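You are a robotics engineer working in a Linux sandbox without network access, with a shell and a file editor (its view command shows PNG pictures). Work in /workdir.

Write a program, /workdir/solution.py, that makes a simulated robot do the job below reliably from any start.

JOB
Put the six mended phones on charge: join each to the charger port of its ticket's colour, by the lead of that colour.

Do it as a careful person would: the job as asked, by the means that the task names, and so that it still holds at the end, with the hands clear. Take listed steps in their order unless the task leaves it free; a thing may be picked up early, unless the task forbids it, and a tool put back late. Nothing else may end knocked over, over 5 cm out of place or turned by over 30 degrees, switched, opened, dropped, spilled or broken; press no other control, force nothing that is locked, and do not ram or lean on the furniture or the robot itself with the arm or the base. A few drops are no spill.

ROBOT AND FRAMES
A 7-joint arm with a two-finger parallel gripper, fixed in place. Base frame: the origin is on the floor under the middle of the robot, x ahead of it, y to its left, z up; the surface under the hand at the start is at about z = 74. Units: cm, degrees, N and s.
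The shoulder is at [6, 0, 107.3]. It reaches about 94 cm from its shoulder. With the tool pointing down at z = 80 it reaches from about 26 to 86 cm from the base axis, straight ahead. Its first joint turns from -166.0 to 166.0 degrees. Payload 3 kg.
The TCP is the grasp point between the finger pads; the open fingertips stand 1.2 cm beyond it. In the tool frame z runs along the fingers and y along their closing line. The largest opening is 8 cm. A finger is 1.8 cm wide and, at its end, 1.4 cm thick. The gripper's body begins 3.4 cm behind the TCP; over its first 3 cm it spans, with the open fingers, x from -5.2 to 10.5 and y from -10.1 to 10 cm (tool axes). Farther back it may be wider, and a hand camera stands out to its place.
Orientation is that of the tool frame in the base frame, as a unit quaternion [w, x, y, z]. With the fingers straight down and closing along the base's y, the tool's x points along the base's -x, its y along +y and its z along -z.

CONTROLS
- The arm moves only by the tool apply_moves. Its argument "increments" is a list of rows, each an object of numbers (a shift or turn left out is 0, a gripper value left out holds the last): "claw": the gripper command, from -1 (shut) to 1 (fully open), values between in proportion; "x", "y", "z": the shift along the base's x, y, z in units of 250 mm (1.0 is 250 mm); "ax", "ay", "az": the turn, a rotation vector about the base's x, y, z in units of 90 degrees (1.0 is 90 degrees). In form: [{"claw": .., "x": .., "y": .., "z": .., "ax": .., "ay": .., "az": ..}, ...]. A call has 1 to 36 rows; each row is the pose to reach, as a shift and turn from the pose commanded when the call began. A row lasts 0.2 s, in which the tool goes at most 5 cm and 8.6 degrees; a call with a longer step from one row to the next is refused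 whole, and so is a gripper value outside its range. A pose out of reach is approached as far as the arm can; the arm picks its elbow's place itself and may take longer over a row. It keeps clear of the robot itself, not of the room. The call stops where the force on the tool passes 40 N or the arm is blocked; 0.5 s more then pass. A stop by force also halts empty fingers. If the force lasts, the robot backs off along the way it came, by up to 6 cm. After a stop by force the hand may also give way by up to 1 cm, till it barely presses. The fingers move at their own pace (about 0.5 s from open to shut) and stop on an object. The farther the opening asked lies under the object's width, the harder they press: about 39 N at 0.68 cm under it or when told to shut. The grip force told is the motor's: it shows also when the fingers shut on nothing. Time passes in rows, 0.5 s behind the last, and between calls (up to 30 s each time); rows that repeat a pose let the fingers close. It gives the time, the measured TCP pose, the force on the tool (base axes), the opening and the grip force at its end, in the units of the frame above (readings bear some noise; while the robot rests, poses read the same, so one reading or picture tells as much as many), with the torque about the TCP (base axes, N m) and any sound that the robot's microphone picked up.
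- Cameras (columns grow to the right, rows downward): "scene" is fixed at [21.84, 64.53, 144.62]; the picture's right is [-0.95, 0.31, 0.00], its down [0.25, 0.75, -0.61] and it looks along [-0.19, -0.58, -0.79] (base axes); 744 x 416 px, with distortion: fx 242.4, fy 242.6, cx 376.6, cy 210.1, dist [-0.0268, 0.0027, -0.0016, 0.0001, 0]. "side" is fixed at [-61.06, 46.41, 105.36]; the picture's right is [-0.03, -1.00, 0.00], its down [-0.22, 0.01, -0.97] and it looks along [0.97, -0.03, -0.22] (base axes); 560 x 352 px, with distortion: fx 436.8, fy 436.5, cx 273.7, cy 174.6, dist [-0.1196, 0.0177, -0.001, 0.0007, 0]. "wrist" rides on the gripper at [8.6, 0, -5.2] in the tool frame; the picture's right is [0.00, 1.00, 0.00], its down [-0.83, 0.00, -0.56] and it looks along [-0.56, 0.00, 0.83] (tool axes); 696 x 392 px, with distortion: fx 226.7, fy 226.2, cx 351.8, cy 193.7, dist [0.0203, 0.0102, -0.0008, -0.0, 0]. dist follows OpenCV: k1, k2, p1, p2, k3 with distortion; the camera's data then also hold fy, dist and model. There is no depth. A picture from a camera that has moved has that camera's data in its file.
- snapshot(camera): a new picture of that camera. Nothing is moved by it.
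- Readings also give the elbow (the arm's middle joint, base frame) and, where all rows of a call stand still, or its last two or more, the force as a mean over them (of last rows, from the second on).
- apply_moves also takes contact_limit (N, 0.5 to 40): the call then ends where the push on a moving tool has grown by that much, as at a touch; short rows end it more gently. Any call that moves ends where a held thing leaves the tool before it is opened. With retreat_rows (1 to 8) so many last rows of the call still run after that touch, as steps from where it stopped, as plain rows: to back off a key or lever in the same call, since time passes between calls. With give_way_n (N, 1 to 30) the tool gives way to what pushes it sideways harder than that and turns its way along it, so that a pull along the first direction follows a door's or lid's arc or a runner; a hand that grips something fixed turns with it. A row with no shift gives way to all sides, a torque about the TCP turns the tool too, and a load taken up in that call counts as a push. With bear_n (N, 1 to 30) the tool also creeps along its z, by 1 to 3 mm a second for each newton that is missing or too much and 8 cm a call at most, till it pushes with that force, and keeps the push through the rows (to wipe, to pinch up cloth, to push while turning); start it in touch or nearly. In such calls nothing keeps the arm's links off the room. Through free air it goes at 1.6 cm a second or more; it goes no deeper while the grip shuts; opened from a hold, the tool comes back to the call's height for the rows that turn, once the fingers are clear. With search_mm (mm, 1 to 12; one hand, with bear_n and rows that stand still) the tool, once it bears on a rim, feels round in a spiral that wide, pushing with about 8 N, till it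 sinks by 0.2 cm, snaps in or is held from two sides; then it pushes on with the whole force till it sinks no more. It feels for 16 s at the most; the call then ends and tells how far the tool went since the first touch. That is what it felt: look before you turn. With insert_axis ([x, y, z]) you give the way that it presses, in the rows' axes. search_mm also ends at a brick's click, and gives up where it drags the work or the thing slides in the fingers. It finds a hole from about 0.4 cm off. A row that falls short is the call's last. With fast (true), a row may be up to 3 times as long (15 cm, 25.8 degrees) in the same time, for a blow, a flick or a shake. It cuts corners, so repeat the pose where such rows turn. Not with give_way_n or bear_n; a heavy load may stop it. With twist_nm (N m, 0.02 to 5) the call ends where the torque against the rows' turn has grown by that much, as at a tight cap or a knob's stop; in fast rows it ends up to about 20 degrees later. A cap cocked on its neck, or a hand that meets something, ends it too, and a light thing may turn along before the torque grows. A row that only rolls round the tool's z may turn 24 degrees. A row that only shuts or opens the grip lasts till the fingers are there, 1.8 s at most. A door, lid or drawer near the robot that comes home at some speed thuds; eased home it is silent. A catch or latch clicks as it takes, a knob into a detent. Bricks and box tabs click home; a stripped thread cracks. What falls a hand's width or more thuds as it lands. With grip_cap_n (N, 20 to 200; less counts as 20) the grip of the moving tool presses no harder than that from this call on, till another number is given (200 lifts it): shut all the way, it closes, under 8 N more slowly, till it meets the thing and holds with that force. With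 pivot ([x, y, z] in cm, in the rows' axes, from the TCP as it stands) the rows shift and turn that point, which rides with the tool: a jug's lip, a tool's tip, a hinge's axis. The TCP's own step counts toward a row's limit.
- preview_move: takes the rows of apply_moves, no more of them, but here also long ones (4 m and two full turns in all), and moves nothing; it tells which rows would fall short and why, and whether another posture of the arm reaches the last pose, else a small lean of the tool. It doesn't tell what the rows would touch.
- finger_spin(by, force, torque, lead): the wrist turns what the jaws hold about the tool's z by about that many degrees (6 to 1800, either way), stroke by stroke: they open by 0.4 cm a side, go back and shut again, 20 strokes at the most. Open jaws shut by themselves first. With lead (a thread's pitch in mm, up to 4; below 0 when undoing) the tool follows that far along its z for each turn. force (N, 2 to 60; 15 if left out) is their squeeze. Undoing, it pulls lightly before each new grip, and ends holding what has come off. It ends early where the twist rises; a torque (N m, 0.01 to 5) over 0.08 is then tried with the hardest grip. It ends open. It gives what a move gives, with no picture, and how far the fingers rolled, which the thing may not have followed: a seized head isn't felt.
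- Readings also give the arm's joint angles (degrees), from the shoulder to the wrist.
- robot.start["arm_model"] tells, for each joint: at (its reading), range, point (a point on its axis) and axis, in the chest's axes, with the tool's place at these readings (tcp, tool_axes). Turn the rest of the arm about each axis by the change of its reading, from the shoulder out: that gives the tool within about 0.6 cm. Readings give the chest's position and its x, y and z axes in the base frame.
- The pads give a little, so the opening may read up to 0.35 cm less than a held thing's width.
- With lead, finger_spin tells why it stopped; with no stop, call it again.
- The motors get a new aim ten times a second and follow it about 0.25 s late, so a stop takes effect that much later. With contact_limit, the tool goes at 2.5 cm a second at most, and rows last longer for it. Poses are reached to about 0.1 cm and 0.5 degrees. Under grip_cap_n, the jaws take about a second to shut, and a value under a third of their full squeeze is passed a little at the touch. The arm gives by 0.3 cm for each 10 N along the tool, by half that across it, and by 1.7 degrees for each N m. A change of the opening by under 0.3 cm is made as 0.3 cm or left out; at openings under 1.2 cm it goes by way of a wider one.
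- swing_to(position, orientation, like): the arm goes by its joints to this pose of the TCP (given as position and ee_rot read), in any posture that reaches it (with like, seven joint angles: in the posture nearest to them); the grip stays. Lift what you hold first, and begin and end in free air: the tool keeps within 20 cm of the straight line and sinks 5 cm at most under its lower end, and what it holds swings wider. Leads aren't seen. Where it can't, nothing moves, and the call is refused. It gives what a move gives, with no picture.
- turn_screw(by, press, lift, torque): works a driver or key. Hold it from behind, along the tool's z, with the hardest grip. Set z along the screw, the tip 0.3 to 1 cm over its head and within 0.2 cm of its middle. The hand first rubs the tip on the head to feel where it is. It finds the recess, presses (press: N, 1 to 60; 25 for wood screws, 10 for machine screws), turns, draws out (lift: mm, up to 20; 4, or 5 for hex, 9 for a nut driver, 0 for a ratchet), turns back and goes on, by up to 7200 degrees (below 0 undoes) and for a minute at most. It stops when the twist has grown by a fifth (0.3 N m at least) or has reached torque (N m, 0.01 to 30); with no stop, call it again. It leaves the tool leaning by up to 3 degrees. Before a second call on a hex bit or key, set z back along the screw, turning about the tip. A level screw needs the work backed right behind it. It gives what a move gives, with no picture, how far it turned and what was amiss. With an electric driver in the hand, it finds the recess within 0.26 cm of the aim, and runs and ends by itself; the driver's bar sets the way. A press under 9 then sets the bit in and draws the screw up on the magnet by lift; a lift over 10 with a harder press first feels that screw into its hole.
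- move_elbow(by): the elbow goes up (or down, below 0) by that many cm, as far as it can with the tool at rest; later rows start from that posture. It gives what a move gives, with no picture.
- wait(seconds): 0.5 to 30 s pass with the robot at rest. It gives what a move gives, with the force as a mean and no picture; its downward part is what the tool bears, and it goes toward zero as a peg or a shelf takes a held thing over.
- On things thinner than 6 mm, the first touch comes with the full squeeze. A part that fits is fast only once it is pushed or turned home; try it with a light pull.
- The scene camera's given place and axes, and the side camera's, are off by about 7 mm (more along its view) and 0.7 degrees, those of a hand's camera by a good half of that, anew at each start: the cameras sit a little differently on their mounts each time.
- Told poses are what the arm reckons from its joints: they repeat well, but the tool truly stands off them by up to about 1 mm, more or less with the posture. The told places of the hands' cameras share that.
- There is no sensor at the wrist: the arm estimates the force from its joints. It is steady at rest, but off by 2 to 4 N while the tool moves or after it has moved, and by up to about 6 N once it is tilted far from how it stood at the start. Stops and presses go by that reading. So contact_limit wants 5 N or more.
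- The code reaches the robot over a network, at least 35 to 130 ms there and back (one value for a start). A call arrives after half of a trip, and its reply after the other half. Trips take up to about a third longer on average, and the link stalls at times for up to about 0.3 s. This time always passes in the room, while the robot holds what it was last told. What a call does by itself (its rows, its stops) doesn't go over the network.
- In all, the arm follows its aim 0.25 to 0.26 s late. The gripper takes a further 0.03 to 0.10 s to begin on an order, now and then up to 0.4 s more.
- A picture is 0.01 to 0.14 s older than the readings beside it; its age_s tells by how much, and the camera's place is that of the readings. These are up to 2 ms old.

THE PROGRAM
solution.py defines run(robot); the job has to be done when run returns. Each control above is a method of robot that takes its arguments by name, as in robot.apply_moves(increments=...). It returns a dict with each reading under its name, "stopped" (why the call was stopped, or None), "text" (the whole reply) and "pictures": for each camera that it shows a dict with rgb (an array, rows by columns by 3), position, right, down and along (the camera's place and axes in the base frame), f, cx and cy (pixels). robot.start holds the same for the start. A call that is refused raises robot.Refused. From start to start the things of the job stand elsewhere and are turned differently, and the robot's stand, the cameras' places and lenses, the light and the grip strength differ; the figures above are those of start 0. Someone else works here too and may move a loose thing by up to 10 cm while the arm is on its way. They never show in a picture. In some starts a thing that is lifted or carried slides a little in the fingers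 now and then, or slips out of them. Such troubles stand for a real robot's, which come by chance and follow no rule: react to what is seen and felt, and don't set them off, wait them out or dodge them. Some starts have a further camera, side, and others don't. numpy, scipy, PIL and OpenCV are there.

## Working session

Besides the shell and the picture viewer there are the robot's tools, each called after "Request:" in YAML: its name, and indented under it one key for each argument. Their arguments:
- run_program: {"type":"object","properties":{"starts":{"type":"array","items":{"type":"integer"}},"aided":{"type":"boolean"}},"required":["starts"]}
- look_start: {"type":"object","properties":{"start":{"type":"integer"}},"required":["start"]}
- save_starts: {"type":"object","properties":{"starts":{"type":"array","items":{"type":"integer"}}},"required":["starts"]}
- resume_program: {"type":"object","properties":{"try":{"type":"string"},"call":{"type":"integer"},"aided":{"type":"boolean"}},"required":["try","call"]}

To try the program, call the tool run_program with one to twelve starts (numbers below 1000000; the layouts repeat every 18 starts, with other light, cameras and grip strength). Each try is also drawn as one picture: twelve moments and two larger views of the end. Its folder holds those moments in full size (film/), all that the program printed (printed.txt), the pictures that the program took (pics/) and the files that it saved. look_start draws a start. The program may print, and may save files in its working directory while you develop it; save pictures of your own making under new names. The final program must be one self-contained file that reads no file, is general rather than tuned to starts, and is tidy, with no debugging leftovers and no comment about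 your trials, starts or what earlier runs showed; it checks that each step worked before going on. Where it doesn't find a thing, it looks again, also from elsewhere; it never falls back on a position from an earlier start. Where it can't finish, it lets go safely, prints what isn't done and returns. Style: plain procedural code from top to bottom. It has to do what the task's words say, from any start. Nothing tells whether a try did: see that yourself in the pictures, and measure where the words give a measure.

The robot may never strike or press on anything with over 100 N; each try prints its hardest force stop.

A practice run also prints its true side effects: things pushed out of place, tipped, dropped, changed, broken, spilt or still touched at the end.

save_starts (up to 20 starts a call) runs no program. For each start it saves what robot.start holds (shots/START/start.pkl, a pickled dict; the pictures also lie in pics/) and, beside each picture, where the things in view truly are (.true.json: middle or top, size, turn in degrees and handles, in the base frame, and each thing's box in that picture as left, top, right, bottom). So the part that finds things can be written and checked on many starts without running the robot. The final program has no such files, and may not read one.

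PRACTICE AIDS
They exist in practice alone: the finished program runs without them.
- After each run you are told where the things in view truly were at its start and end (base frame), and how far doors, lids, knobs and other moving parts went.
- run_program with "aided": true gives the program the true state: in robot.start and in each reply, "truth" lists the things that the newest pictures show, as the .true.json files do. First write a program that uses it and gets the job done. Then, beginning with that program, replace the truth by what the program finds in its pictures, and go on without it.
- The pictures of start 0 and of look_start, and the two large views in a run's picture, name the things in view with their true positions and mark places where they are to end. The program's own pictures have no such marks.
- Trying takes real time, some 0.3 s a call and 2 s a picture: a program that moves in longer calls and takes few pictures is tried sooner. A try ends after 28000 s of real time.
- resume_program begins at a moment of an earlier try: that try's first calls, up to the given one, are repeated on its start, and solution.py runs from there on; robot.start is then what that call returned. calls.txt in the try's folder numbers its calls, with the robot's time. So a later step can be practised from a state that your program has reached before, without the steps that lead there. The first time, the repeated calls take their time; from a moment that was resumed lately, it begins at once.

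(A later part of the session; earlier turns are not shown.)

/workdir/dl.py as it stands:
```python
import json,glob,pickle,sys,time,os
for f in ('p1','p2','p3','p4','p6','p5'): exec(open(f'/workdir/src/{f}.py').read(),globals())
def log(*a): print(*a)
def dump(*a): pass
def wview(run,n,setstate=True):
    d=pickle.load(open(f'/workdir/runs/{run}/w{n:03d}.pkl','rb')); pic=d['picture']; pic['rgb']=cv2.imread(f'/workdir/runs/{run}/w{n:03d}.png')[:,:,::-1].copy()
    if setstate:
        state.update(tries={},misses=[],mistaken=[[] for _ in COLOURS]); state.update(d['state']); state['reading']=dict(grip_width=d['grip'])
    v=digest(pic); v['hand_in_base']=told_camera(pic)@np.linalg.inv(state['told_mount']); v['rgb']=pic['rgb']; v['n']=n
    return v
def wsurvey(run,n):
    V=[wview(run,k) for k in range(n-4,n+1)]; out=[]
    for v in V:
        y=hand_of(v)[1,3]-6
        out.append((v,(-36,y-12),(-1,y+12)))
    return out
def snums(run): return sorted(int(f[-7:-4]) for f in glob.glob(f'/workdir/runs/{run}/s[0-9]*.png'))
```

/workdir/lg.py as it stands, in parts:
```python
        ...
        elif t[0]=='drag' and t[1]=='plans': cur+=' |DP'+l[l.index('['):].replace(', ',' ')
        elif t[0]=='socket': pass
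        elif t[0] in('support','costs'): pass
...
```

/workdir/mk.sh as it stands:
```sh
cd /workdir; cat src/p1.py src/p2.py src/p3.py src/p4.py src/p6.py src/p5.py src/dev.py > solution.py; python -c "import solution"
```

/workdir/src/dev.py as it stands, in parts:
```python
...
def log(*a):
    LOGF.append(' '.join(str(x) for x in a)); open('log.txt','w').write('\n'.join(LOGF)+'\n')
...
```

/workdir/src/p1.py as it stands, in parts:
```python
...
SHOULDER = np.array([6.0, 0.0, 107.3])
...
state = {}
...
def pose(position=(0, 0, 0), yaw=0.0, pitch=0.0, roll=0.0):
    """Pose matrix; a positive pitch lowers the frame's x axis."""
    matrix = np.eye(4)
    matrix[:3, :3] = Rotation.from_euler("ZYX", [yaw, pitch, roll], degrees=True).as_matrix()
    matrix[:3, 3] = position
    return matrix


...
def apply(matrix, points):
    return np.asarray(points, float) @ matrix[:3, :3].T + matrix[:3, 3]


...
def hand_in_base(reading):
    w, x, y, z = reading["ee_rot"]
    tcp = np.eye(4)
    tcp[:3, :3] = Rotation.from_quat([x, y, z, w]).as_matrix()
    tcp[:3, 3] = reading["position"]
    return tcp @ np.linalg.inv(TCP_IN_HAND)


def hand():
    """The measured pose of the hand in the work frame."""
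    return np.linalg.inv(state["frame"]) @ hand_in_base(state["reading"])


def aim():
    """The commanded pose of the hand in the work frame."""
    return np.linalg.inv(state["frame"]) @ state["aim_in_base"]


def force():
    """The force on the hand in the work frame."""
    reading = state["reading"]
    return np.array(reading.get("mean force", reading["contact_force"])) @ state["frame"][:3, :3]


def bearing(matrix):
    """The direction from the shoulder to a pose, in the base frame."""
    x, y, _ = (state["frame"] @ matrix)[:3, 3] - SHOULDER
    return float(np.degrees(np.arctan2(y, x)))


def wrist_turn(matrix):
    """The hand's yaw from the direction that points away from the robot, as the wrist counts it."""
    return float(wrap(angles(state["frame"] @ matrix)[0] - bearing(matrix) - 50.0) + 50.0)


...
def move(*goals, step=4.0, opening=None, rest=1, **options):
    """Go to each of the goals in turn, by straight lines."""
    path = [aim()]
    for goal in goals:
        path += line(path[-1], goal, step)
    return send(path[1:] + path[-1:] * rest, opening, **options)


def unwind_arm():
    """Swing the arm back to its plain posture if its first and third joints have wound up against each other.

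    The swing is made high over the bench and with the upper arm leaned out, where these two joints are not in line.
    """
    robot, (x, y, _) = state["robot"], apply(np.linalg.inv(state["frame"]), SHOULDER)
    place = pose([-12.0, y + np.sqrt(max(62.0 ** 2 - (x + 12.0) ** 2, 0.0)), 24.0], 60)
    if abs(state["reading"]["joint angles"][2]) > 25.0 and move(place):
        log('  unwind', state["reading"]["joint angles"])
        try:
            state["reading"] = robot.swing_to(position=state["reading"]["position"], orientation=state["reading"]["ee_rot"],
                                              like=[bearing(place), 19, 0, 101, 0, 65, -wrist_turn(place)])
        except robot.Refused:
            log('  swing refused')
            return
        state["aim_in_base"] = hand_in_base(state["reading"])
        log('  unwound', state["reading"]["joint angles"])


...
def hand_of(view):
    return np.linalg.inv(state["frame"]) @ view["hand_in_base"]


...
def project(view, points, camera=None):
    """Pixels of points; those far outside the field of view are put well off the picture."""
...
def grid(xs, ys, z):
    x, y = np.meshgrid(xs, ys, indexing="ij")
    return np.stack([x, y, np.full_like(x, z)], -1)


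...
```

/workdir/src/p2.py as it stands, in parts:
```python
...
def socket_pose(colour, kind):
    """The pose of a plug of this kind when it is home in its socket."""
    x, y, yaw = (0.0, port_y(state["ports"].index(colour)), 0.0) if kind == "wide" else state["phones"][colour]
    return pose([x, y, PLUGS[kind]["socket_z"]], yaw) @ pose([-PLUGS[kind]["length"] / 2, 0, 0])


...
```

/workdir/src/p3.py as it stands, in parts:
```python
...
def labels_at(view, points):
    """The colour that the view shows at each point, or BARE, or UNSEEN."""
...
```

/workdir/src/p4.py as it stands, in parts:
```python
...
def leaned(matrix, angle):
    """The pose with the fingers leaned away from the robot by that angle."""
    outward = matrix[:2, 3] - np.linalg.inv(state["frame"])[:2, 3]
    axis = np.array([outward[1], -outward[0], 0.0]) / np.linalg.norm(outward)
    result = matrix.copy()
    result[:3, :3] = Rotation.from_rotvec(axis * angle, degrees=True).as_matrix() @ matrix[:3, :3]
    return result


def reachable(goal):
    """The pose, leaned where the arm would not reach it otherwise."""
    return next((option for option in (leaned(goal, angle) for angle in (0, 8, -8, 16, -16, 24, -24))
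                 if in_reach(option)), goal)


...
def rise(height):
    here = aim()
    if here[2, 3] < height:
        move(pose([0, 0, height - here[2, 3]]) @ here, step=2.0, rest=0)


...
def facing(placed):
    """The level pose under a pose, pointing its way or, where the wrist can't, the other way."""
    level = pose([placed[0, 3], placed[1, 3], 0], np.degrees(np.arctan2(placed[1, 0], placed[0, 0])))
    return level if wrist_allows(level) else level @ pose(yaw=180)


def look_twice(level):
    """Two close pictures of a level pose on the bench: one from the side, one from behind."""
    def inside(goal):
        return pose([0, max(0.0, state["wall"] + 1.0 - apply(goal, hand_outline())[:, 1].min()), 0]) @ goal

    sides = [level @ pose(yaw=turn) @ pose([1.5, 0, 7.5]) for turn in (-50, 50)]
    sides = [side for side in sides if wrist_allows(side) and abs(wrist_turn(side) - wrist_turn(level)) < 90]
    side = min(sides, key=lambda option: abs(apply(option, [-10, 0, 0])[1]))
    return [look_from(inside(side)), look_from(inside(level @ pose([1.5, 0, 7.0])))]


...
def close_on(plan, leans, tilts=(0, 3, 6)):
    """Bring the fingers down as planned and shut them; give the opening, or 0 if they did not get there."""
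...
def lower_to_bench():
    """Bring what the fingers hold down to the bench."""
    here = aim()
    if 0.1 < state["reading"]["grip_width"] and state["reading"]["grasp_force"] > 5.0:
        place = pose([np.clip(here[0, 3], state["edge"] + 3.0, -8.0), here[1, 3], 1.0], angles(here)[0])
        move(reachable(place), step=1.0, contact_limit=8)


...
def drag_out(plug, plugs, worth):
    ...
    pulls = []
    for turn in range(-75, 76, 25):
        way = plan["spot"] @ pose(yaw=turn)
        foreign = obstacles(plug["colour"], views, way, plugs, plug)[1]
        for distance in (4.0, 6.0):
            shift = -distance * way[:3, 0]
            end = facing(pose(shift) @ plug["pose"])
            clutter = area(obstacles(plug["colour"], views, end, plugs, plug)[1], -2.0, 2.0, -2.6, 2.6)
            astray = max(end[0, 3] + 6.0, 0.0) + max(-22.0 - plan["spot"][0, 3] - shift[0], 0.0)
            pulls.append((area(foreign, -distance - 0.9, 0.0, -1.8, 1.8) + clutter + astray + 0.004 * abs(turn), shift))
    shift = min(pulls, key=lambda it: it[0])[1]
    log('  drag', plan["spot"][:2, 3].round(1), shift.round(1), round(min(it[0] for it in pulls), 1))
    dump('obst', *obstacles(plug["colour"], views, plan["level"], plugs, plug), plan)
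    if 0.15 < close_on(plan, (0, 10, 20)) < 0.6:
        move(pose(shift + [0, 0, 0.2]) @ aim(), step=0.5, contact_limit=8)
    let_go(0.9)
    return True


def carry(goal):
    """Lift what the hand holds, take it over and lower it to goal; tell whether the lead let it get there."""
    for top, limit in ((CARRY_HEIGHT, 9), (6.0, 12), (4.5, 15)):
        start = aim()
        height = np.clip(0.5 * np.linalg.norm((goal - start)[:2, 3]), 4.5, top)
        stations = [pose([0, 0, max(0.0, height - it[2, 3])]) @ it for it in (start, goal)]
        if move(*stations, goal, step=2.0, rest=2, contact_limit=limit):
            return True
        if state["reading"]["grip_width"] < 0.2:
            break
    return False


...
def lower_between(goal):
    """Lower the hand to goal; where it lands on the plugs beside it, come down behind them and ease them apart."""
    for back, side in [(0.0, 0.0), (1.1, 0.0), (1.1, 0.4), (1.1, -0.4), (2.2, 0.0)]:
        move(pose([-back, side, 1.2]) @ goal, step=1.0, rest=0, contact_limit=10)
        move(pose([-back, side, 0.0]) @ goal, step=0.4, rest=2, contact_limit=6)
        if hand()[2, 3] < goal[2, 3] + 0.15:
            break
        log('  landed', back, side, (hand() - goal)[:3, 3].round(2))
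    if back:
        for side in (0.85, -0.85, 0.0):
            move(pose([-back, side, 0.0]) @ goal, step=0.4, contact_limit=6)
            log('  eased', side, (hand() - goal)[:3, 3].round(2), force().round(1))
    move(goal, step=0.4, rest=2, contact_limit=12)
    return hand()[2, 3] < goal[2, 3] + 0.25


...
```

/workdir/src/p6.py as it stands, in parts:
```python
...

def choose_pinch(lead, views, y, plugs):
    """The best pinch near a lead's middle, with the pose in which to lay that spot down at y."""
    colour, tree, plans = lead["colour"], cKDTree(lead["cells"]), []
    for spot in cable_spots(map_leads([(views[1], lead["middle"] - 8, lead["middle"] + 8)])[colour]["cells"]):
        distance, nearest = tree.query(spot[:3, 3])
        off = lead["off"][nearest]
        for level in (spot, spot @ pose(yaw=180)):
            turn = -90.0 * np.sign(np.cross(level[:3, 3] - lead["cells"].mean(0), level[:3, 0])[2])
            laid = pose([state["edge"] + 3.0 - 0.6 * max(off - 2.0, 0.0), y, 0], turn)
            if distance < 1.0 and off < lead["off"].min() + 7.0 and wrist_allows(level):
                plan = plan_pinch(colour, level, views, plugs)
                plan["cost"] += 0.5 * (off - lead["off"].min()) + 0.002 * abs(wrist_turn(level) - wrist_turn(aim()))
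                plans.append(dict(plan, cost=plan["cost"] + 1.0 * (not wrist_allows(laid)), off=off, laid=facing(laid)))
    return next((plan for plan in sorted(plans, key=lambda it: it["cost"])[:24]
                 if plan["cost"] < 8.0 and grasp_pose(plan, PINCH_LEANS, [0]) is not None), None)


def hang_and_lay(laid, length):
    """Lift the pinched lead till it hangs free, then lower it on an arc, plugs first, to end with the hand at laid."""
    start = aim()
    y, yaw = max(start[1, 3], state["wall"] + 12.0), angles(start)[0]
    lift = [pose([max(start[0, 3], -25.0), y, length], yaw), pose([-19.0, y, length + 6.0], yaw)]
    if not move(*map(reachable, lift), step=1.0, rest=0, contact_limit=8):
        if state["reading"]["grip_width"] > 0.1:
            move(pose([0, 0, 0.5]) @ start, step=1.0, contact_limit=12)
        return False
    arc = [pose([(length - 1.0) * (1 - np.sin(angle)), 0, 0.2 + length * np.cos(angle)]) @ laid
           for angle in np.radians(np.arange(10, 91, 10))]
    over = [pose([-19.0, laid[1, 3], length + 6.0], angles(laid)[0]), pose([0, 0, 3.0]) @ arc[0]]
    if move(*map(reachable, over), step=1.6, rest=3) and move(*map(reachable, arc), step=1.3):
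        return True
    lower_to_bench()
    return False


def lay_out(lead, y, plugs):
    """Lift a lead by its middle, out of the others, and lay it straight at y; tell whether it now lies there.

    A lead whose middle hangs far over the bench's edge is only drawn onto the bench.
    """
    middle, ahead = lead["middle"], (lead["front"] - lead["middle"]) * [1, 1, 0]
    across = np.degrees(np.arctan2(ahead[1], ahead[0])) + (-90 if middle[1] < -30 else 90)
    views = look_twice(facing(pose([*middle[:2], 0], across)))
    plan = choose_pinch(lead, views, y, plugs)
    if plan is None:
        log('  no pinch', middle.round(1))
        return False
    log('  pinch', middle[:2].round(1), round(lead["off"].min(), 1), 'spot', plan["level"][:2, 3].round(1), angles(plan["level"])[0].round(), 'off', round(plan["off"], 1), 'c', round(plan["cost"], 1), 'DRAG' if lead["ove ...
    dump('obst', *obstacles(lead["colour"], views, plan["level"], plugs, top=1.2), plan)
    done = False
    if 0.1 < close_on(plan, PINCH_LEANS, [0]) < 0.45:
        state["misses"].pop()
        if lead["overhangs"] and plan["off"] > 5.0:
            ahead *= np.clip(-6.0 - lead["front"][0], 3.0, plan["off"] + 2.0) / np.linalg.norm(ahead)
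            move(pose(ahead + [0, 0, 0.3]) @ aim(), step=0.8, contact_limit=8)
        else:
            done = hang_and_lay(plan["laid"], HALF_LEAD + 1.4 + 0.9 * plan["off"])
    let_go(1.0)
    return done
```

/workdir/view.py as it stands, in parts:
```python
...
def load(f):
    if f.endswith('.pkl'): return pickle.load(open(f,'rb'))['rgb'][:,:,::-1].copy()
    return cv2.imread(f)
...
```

View /workdir/runs/022_start9/film.png

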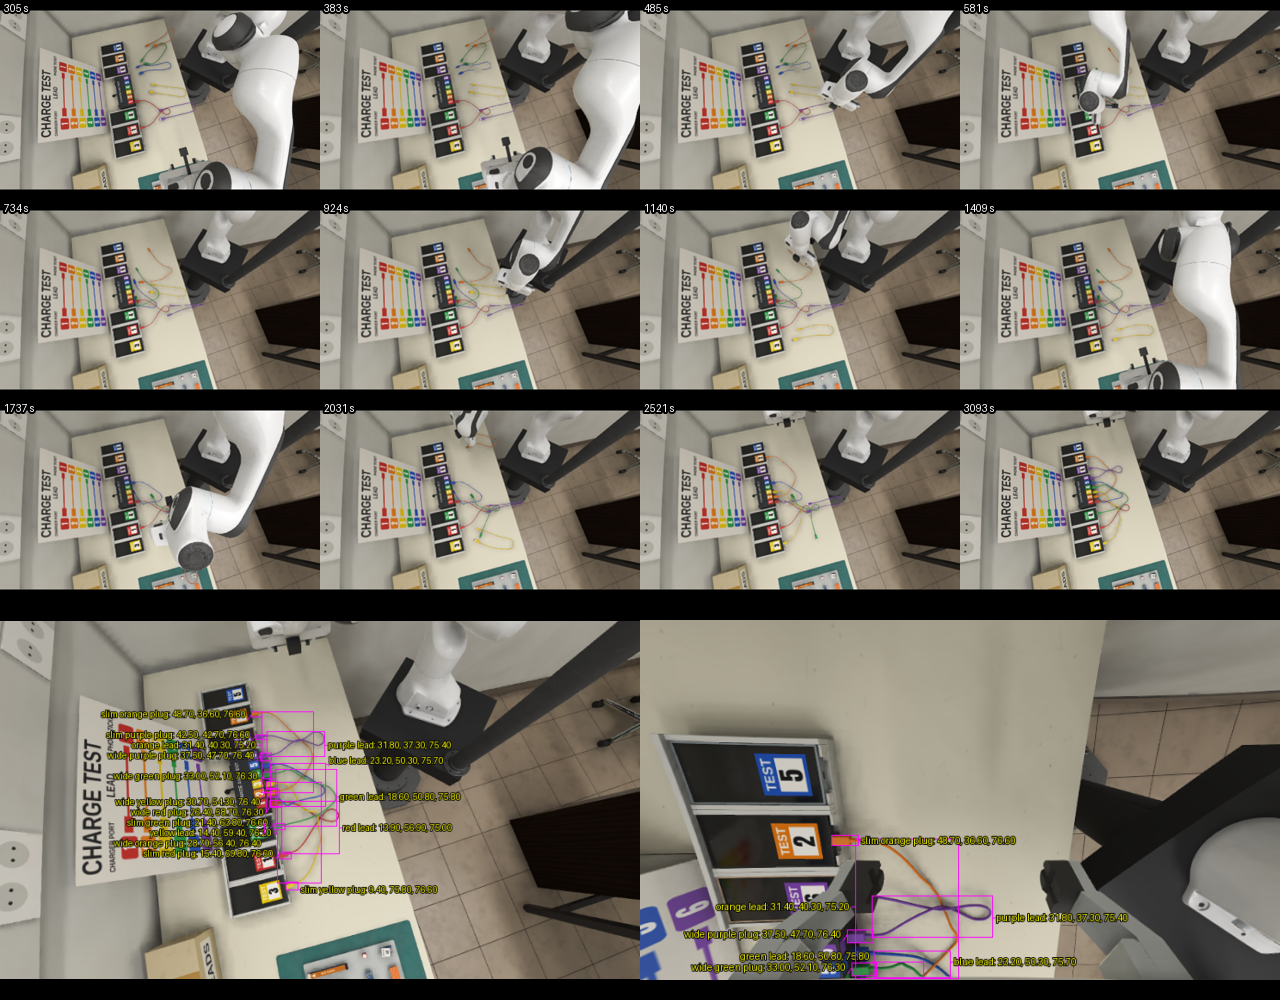

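```bash
cd /workdir && python lg.py 022_start9 | tail -n +13 | sed -E 's/\|unwind[^|]*\|unwound[^|]*/|UW/g' | cut -c1-260; grep -c STOP runs/022_start9/log.txt; grep -E 'STOP' runs/022_start9/log.txt | grep -v 'as much as' | cut -c1-200; python - <<'E'
import numpy as np
j=np.loadtxt('runs/022_start9/joints.txt')
print(j[:,1:8].min(0),j[:,1:8].max(0))
print(' '.join(f'{t:.0f}:{a:.0f}' for t,a in j[::8][:,[0,3]]))
E
```

```text
10 LAY orange -32.0 0.0 w257 |pinch [-5.8 40.7] 0.4 spot [-11.5 44.5] 176.0 off 6.9 c 3.5 -90.0 |STOP!9.9] [-12 23.16 24] [-1.2 0.5 -1.5][-31.99 -28.69 9.9]
11 Worange / 8 [-16.7 -30.1 0.4] [20 0 0] w264 |OK 13N gap0.16 |UW
12 Sorange / 7 [-18.4 -22.7 0.3] [-80 0 0] w272 |H dx-0.29 dz-0.08 p-4 r-0 s0.7 c0.0 g1.1 w |STOP[-2.04 -23.55 2.54] |landed 0.0 0.0 [0.04 0.01 0.19] |eased 0.85 [-1.09 0.84 -0.06] [0.6 0.7 0.4] |eased -0.85 [-1.14 -0.81 -0.08] [0.8 -0.4 -0.7] |eased 0.0 [-1.1
13 LAY purple -32.5 0.2 w282 |no pinch [-32.9 17.6 0.2]
14 LAY yellow 28.5 6.9 w289 |pinch [-27.7 39.5] 0.1 spot [-27.5 39.2] 77.0 off 0.4 c 0.2 90.0 |G0.12
15 Syellow / 6 [-14.4 24.9 0.3] [10 0 0] w296 |OK 9N gap0.05
16 Wyellow / 5 [-13.2 30.5 0.4] [-10 0 0] w304 |I z0.59 p6 r0 s0.89 |P5.67 e-2.25 h-0.8 |STOP[-3.18 1.58 2.54] |landed 0.0 0.0 [-0.03 0 0.62] |eased 0.85 [-1.13 0.87 -0.07] [-0.6 -3.1 0.5] |eased -0.85 [-1.05 -0.83 -0.05] [-0.4 0.4 -0.6] |eased 0.0 [-1.12 0.01
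17 Spurple / 4 [-18.5 18.1 0.3] [10 0 0] w312 |I z1.17 p-1 r-52 s0.45 |P26.16 e-2.75 h-0.3 |DP[64.7 53.9 45.1 35.5 25.6 20.1 16.2 24.1 25.1 24.0 22.1 11.6 10.4 11.5 11.8 11.9 12.4 12.9 14.0 15.0] 24.2 |drag [-27 17.4] [-3.9 4.6 -0] 9.1 |STOP[-26.88 17.6 0.36]
18 Wpurple / 4 [-20.5 13.5 0.8] [0 0 90] w321 |not there [{'wide': 0.45, 'slim': 0.82}, {'wide': 0.28, 'slim': 0.56},
19 Sblue / 5 [-5.6 -4.3 0.6] [160 0 90] w328 |not there [{'wide': 0.19, 'slim': 0.26}]
20 LAY green 36.0 6.5 w335 |no pinch [-25.5 16.2 0.2]
21 LAY purple -32.5 0.2 w342 |pinch [-33 17.6] 8.4 spot [-32.3 17.5] 2.0 off 9.0 c 0.5 DRAG |UW
22 LAY green 36.0 6.7 w349 |no pinch [-21.4 15.1 0.2]
23 Sblue / 5 [-5.6 -4.3 0.6] [160 0 90] w356 |not there [{'wide': 0.19, 'slim': 0.28}]
24 LAY purple -32.5 0.2 w363 |pinch [-32.5 11.1] 0.4 spot [-32.2 11.3] 95.0 off 0.6 c 0.1 90.0 |STOP!31: the arm was blocked (arm near[-29.54 -32.32 5.91] |STOP!1: the arm was blocked (arm near[-29.54 -32.3 5.9] |UW
25 Sblue / 5 [-4.6 -4.6 0.6] [-20 0 90] w370 |I z0.49 p2 r1 s0.25 |I z0.22 p1 r-75 s0.14
26 Wgreen / 4 [-12.7 4.8 0.4] [90 0 0] w379 |I z0.62 p0 r-4 s0.81 |P0.89 e0.75 h-0.2 |OK 19N gap0.17
27 Sgreen / 3 [-17.4 19.4 0.3] [70 0 0] w387 |STOP[-2.27 14.92 2.47] |landed 0.0 0.0 [0.02 -0.06 0.17] |eased 0.85 [-1.1 0.81 -0.01] [0.2 -0.2 -0.2] |eased -0.85 [-1.05 -0.82 -0.02] [1.3 -1.6 0.7] |eased 0.0 [-1.1 0.01 -0.06] [0.7 -1.8 -1.2] |OK 8N gap0.11
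28 Spurple / 2 [-10.4 -34.5 0.3] [0 0 0] w395 |OK 8N gap0.03
29 Wpurple / 1 [-8.8 -27.9 0.4] [-80 0 0] w403 |OK 12N gap0.01 |UW|UW
32 Sblue / 1 [-8.9 9 0.6] [0 0 90] w421 |not there [{'wide': 0.03, 'slim': 0.11}]
10
  STOP None [-31.99 -28.69   9.9 ] [-12.    23.16  24.  ] [-1.2  0.5 -1.5] [w259] [w260] [w261] [w262] [w263]
  STOP stopped in row 31: the arm was blocked (arm near the robot's body); the commanded pose is now the measured one [-29.54 -32.32   5.91] [-30.2 -32.5   0.2] [-0.6 -0.1  0.4]
  STOP stopped in row 1: the arm was blocked (arm near the robot's body); the commanded pose is now the measured one [-29.54 -32.3    5.9 ] [-29.54 -32.32   1.  ] [ 0.6  0.1 -0.4]
[-105.4  -68.5 -108.4   24.9  -49.4   -5.7 -201.4] [138.6  75.3 145.  173.8  97.6 103.7  88.8]
1353:-14 1386:-17 1410:12 1441:-17 1456:6 1464:6 1493:17 1533:30 1552:-32 1581:-15 1602:-12 1626:3 1660:-8 1690:1 1725:-11 1756:17 1784:-6 1802:-33 1826:-11 1852:-16 1878:-45 1907:-10 1937:1 1990:126 2014:144 2060:136 2069:137 2089:-2 2117:-16 2137:-11 2147:-11 2161:-10 2173:-10 2183:-10 2201:17 2227:3 2265:13 2288:-2 2318:-10 2328:-8 2345:-1 2368:-13 2398:-12 2408:-12 2423:-22 2450:-3 2470:6 2497:2 2526:-9 2551:-11 2576:-14 2597:-2 2622:-6 2652:-35 2676:-5 2720:11 2757:14 2781:27 2800:6 2808:6 2824:20 2847:27 2866:13 2876:13 2895:13 2933:13 2942:12 2960:44 2998:15 3007:14 3022:23 3045:-4 3069:-27 3093:-40
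```

```bash
cd /workdir && python - <<'E'
import numpy as np
np.set_printoptions(suppress=True,linewidth=200)
j=np.loadtxt('runs/022_start9/joints.txt')
print(j[(j[:,0]>1935)&(j[:,0]<2020)])
print(j[(j[:,0]>2655)&(j[:,0]<2730)])
import pickle
st=pickle.load(open('runs/022_start9/w200.pkl','rb'))['state']; print(np.linalg.inv(st['frame'])@[6,0,107.3,1])
E
python pv.py 022_start9:243 >/dev/null 2>&1; cat pv.py
```

```text
[[1936.8   98.5   67.     1.3   53.8   -1.5   59.1 -120.8  -11.5   44.4    3.6  176.     0.    -0. ]
 [1939.    98.3   71.7    1.7   50.4   -1.9   57.8 -120.6  -11.5   44.4    0.1  176.     0.    -0. ]
 [1940.2   98.4   72.4    1.7   49.1   -1.9   58.4 -120.6  -11.5   44.6    0.1  176.     0.    -0. ]
 [1941.2   98.4   72.4    1.7   49.1   -1.9   58.3 -120.6  -11.5   44.6    0.1  176.     0.    -0. ]
 [1942.6   98.4   72.4    1.7   49.1   -1.9   58.3 -120.6  -11.5   44.6    0.1  176.     0.    -0. ]
 [1960.2  102.4   40.1    2.8   52.8   -1.7   86.8 -115.9  -19.1   44.5   36.6  176.     0.    -0. ]
 [1975.9   53.2   -8.8  -22.   125.7   -3.9   62.9   78.2   -8.7  -31.9   33.3  -90.    -0.    -0. ]
 [1988.1  -82.9  -33.4  126.4  162.8   97.6   26.5   -4.8  -33.1  -31.9    0.2  -90.     0.    -0. ]
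 [1989.5  -82.9  -33.4  126.4  162.8   97.6   26.5   -4.8  -33.1  -31.9    0.2  -90.     0.    -0. ]
 [1991.5  -73.9  -22.2  114.4  167.7   81.7   20.3    6.2  -33.2  -31.9    3.8  -90.     0.    -0. ]
 [1992.7  -38.2  -29.9   76.8  173.    65.2   32.2   20.4  -33.1  -31.9    9.   -90.    -0.    -0. ]
 [1993.8  -27.5  -34.    73.8  173.8   64.9   36.1   19.6  -32.   -28.7    9.9  -81.    -0.    -0. ]
 [2003.7  -23.7  -21.2   62.2  154.4   -2.4   33.4  -95.8  -16.9  -30.    19.    90.    20.     0. ]
 [2006.    -8.7  -26.5   73.1  149.8    8.7   44.3  -79.9  -17.1  -11.9   19.1   90.    20.    -1. ]
 [2008.2  -20.8  -23.7  101.8  131.7    8.2   55.5  -60.4  -17.     6.1   19.    90.    20.    -0. ]
 [2011.4  -53.4  -29.1  145.   102.6    3.    68.   -43.6  -17.    24.1   18.9   90.    20.    -0. ]
 [2013.9  -63.7  -68.5  143.6   32.6   21.3  100.4  -38.1  -17.    42.1   19.    90.    20.    -0. ]]
[[2656.5  111.9   25.6  -17.9  102.7   -5.8   68.2  -37.4  -17.1   24.1   19.    90.    20.    -0. ]
 [2659.1  108.5   67.1  -12.7   29.7    1.2  100.9  -33.   -17.    42.1   19.    90.    20.     0. ]
 [2666.   117.6    8.3  -19.9  154.6    8.3   17.6   -5.5  -31.6   12.3    7.5   51.    -0.    -0. ]
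 [2669.4  112.     8.5  -13.2  155.5    6.2   16.2  -52.1  -32.7   12.7    7.   100.     0.    -0. ]
 [2672.   108.1   14.7   -9.5  155.3   12.3   10.3  -53.7  -32.3   11.4    3.6   96.     0.    -0. ]
 [2674.2  104.7   22.1   -4.8  152.9   18.1    5.2  -58.3  -32.2   11.5    0.1   96.     0.    -0. ]
 [2675.6  104.7   22.1   -4.8  153.    18.1    5.2  -58.3  -32.2   11.5    0.1   96.     0.    -0. ]
 [2690.2  106.    -9.8  -21.7  130.6   -4.1   58.8  -53.7  -19.    11.4   30.9   95.    -0.     0. ]
 [2698.9   95.5  -18.   -63.9  133.3  -19.5   56.3  -91.4  -10.5  -32.4   27.8   90.     0.     0. ]
 [2706.6  118.5   -5.1 -108.2  170.4  -31.2    9.4  -94.1  -29.5  -32.3    5.9   90.     0.     0. ]
 [2707.5  118.8   -5.1 -108.3  170.4  -30.8    9.3  -94.5  -29.5  -32.3    5.9   90.    -0.     0. ]
 [2708.9  118.8   -5.1 -108.4  170.4  -30.8    9.3  -94.5  -29.5  -32.3    5.9   90.    -0.     0. ]
 [2710.9   75.2  -18.1  -69.2  169.8  -46.4   23.6  -84.3  -29.6  -32.3    9.5   90.     0.     0. ]
 [2714.7  114.6   18.9  -28.7  108.    10.6   55.7  -23.5  -12.    23.2   24.    60.     0.    -0. ]
 [2719.8  100.8   63.4   10.8   36.   -19.1   98.5  -27.8  -17.    42.1   19.    90.    20.    -0. ]
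 [2722.4   84.8   25.4   12.6  101.9  -18.7   70.5  -28.8  -16.9   24.    19.    90.    20.    -0. ]
 [2724.7   73.5    5.3    9.   131.2  -19.8   57.7  -39.4  -17.     6.1   19.    90.    20.    -0. ]
 [2726.9   62.    -7.9   -0.2  148.5  -26.    48.4  -54.   -17.   -11.9   19.    90.    20.    -0. ]
 [2729.2   52.   -11.1  -17.2  152.7  -37.    40.3  -71.1  -17.1  -29.9   19.1   90.    20.    -0. ]]
[-57.24060443 -19.23498637  33.3          1.        ]
import sys,cv2,numpy as np
exec(open('dl.py').read())
ims=[]
for a in sys.argv[1:]:
    run,n=a.split(':'); n=int(n)
    o=cv2.imread(f'runs/{run}/o{n:03d}.png'); o=cv2.rotate(o,cv2.ROTATE_90_CLOCKWISE)
    row=[cv2.imread(f'runs/{run}/w{k:03d}.png')[:273,100:600] for k in (n-1,n)]
    ims.append(np.hstack(row+[o]))
cv2.imwrite('v/a.png',np.vstack(ims))
```

```bash
cd /workdir && python - <<'E'
import cv2,numpy as np
r='runs/022_start9/'
a=np.hstack([cv2.imread(r+f'w{k}.png') for k in (243,244)])
b=np.hstack([cv2.imread(r+f'w{k}.png') for k in (335,336)])
s=cv2.imread(r+'s242.png'); s2=cv2.imread(r+'s420.png')
pad=lambda s:np.pad(s,((0,0),(0,a.shape[1]-s.shape[1]),(0,0)))
cv2.imwrite('v/a.png',np.vstack([a,pad(s),pad(s2)]))
E
```

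```text
(no output)
```

View /workdir/v/a.png

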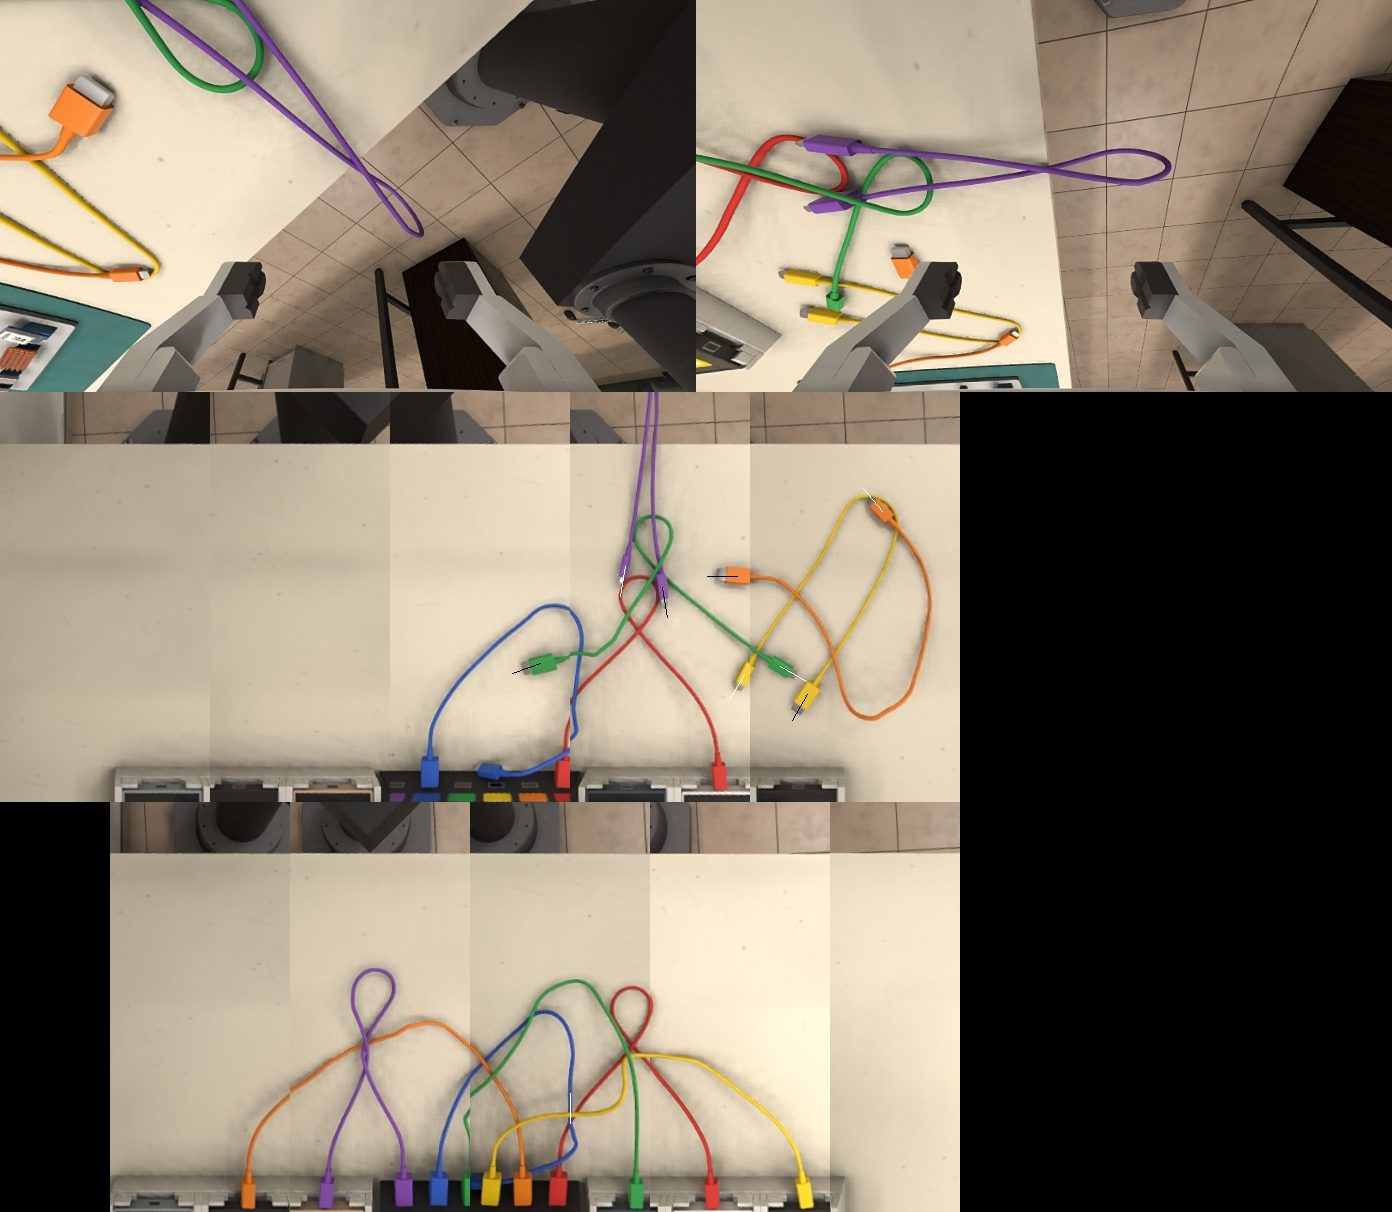

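```bash
cd /workdir && sh mk.sh && cat dl.py && grep -n PULLED runs/022_start9/log.txt | tail -2 && python - <<'E'
exec(open('dl.py').read())
for n in range(173,178):
    v=wview('022_start9',n)
    p=socket_pose(4,'slim'); top=grid(np.linspace(-0.8, 0.8, 9), np.linspace(-0.4, 0.4, 5), 0.33)
    s=labels_at(v,apply(p,top)); print(n,hand_of(v)[:3,3].round(1),np.unique(s,return_counts=True),project(v,p[:3,3]).round())
E
```

```text
import json,glob,pickle,sys,time,os
for f in ('p1','p2','p3','p4','p6','p5'): exec(open(f'/workdir/src/{f}.py').read(),globals())
def log(*a): print(*a)
def dump(*a): pass
def wview(run,n,setstate=True):
    d=pickle.load(open(f'/workdir/runs/{run}/w{n:03d}.pkl','rb')); pic=d['picture']; pic['rgb']=cv2.imread(f'/workdir/runs/{run}/w{n:03d}.png')[:,:,::-1].copy()
    if setstate:
        state.update(tries={},misses=[],mistaken=[[] for _ in COLOURS]); state.update(d['state']); state['reading']=dict(grip_width=d['grip'])
    v=digest(pic); v['hand_in_base']=told_camera(pic)@np.linalg.inv(state['told_mount']); v['rgb']=pic['rgb']; v['n']=n
    return v
def wsurvey(run,n):
    V=[wview(run,k) for k in range(n-4,n+1)]; out=[]
    for v in V:
        y=hand_of(v)[1,3]-6
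        out.append((v,(-36,y-12),(-1,y+12)))
    return out
def snums(run): return sorted(int(f[-7:-4]) for f in glob.glob(f'/workdir/runs/{run}/s[0-9]*.png'))
7:  PULLED slim purple plug 0 45
8:  PULLED wide purple plug 0 90
173 [-17.  -30.1  19. ] (array([-1.], dtype=float32), array([45])) [210. 171.]
174 [-17. -12.  19.] (array([-2.], dtype=float32), array([45])) [172. -34.]
175 [-17.1   6.   19. ] (array([-2.], dtype=float32), array([45])) [  37. -537.]
176 [-17.   23.9  19. ] (array([-2.], dtype=float32), array([45])) [ -331. -1416.]
177 [-17.  42.  19.] (array([-2.], dtype=float32), array([45])) [-1002. -1837.]
```

```bash
cd /workdir && cat > ed.py <<'E'
def sub(f,a,b):
    s=open(f).read(); assert s.count(a)==1,(f,s.count(a),a); open(f,'w').write(s.replace(a,b))
E
python - <<'E'
from ed import sub
sub('src/p1.py','''    robot, (x, y, _) = state["robot"], apply(np.linalg.inv(state["frame"]), SHOULDER)
    place = pose([-12.0, y + np.sqrt(max(62.0 ** 2 - (x + 12.0) ** 2, 0.0)), 24.0], 60)
    if abs(state["reading"]["joint angles"][2]) > 25.0 and move(place):
        log('  unwind', state["reading"]["joint angles"])
        try:
            state["reading"] = robot.swing_to(position=state["reading"]["position"], orientation=state["reading"]["ee_rot"],
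                                              like=[bearing(place), 19, 0, 101, 0, 65, -wrist_turn(place)])
        except robot.Refused:
            log('  swing refused')
            return
        state["aim_in_base"] = hand_in_base(state["reading"])
        log('  unwound', state["reading"]["joint angles"])
''','''    if abs(state["reading"]["joint angles"][2]) < 30.0:
        return
    x, y, _ = shoulder()
    place = pose([-12.0, y + np.sqrt(max(62.0 ** 2 - (x + 12.0) ** 2, 0.0)), 24.0], 60)
    if not (move(place) or move(place)):
        return
    before = state["reading"]["joint angles"][2]
    try:
        state["reading"] = state["robot"].swing_to(
            position=state["reading"]["position"], orientation=state["reading"]["ee_rot"],
            like=[bearing(place), 19, 0, 101, 0, 65, -wrist_turn(place)])
    except state["robot"].Refused:
        log('  swing refused')
        return
    state["aim_in_base"] = hand_in_base(state["reading"])
    log('  UW', round(before), round(state["reading"]["joint angles"][2]))
''')
sub('src/p1.py','''def bearing(matrix):''','''def shoulder():
    return apply(np.linalg.inv(state["frame"]), SHOULDER)


def bearing(matrix):''')
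sub('src/p4.py','''    outward = matrix[:2, 3] - np.linalg.inv(state["frame"])[:2, 3]
''','''    outward = matrix[:2, 3] - shoulder()[:2]
''')
sub('src/p4.py','''def reachable(goal):''','''def unfolded(matrix):
    """The pose, leaned where it lies so close to the robot that the arm would fold up."""
    return leaned(matrix, -np.clip(2.0 * (37.0 - np.linalg.norm(matrix[:2, 3] - shoulder()[:2])), 0.0, 14.0))


def reachable(goal):''')
sub('src/p4.py','''    here = aim()
    if here[2, 3] < height:
        move(pose([0, 0, height - here[2, 3]]) @ here, step=2.0, rest=0)
''','''    """Lift the hand to that height, and away from the robot where it is close to it."""
    here = aim()
    if here[2, 3] < height:
        move(unfolded(pose([max(-25.0 - here[0, 3], 0.0), 0, height - here[2, 3]]) @ here), step=2.0, rest=0)
''')
sub('src/p4.py','''    sides = [level @ pose(yaw=turn) @ pose([1.5, 0, 7.5]) for turn in (-50, 50)]''','''    level = unfolded(level)
    sides = [level @ pose(yaw=turn) @ pose([1.5, 0, 7.5]) for turn in (-50, 50)]''')
sub('src/p4.py','''        if hand()[2, 3] < goal[2, 3] + 0.15:
            break
        log('  landed', back''','''        if hand()[2, 3] < goal[2, 3] + 0.25:
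            break
        log('  landed', back''')
sub('src/p4.py','''            log('  eased', side, (hand() - goal)[:3, 3].round(2), force().round(1))
''','')
sub('src/p4.py','''        move(reachable(place), step=1.0, contact_limit=8)''','''        move(reachable(unfolded(place)), step=1.0, contact_limit=8)''')
sub('src/p4.py','''max(end[0, 3] + 6.0, 0.0) + max(-22.0 - plan["spot"][0, 3] - shift[0], 0.0)''','''max(end[0, 3] + 6.0, 0.0) + 3.0 * max(state["edge"] + 10.0 - plan["spot"][0, 3] - shift[0], 0.0)''')
sub('src/p4.py','''    shift = min(pulls, key=lambda it: it[0])[1]
''','''    cost, shift = min(pulls, key=lambda it: it[0])
    if cost > worth + 6.0:
        log('  no drag', round(cost, 1))
        return False
''')
sub('src/p4.py','if 0.15 < close_on(plan, (0, 10, 20)) < 0.6:','if 0.1 < close_on(plan, (0, 10, 20)) < 0.6:')
sub('src/p6.py','''    lift = [pose([max(start[0, 3], -25.0), y, length], yaw), pose([-19.0, y, length + 6.0], yaw)]
    if not move(*map(reachable, lift), step=1.0, rest=0, contact_limit=8):''','''    lift = [pose([max(start[0, 3], -25.0), y, length], yaw), pose([-18.0, y, length + 6.0], yaw)]
    if not move(*roomy([pose(start[:3, 3] + [0, 0, 3.0], yaw)] + lift), step=1.0, rest=0, contact_limit=8):''')
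sub('src/p6.py','0.2 + length * np.cos(angle)','0.5 + length * np.cos(angle)')
sub('src/p6.py','over = [pose([-19.0,','over = [pose([-18.0,')
sub('src/p6.py','move(*map(reachable, over), step=1.6, rest=3) and move(*map(reachable, arc), step=1.3)','move(*roomy(over), step=1.6, rest=3) and move(*roomy(arc), step=1.3)')
sub('src/p6.py','''    start = aim()
    y, yaw''','''    def roomy(path):
        return [reachable(unfolded(goal)) for goal in path]

    start = aim()
    y, yaw''')
sub('src/p6.py','''def choose_pinch(lead, views, y, plugs):
    """The best pinch near a lead's middle, with the pose in which to lay that spot down at y."""''','''def choose_pinch(lead, centre, views, y, plugs):
    """The best pinch on a lead near centre, with the pose in which to lay that spot down at y."""''')
sub('src/p6.py','lead["middle"] - 8, lead["middle"] + 8','centre - 8, centre + 8')
sub('src/p6.py','off < lead["off"].min() + 7.0 and','off < lead["off"].min() + (14.0 if lead["overhangs"] else 7.0) and')
sub('src/p6.py','''plan["cost"] += 0.5 * (off - lead["off"].min()) + 0.002 * abs(wrist_turn(level) - wrist_turn(aim()))''','''plan["cost"] += 0.5 * min(off - lead["off"].min(), 7.0) + 0.002 * abs(wrist_turn(level) - wrist_turn(aim()))''')
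sub('src/p6.py','''    views = look_twice(facing(pose([*middle[:2], 0], across)))
    plan = choose_pinch(lead, views, y, plugs)''','''    centre = middle + lead["overhangs"] * min(0.6 * lead["off"].min(), 5.0) * ahead / np.linalg.norm(ahead)
    views = look_twice(facing(pose([*centre[:2], 0], across)))
    plan = choose_pinch(lead, centre, views, y, plugs)''')
sub('lg.py',"        elif t[0]=='socket': pass","        elif t[0]=='socket' or t[0]=='UW' and abs(int(t[2]))<15 and abs(int(t[1]))<70: pass")
E
cat > lq.sh <<'E'
cd /workdir; python lg.py "$@" | grep -v -E '^[0-9]+ [WS][a-z]+ / [0-9]+ \[[^|]*\|OK [0-9]+N gap[-0-9.]+$' | sed -E 's/\|pinch \[[^]]*\] [0-9.]+ spot/|/' | grep -v -E '^[0-9]+ LAY [a-z]+ [-0-9.]+ [01]\.[0-9] w[0-9]+ \| \[[^]]*\] [-0-9.]+ off [012]\.[0-9] c [01]\.[0-9] [-0-9.]+$' | cut -c1-${W:-260}
E
sh mk.sh
```

```text
(no output)
```

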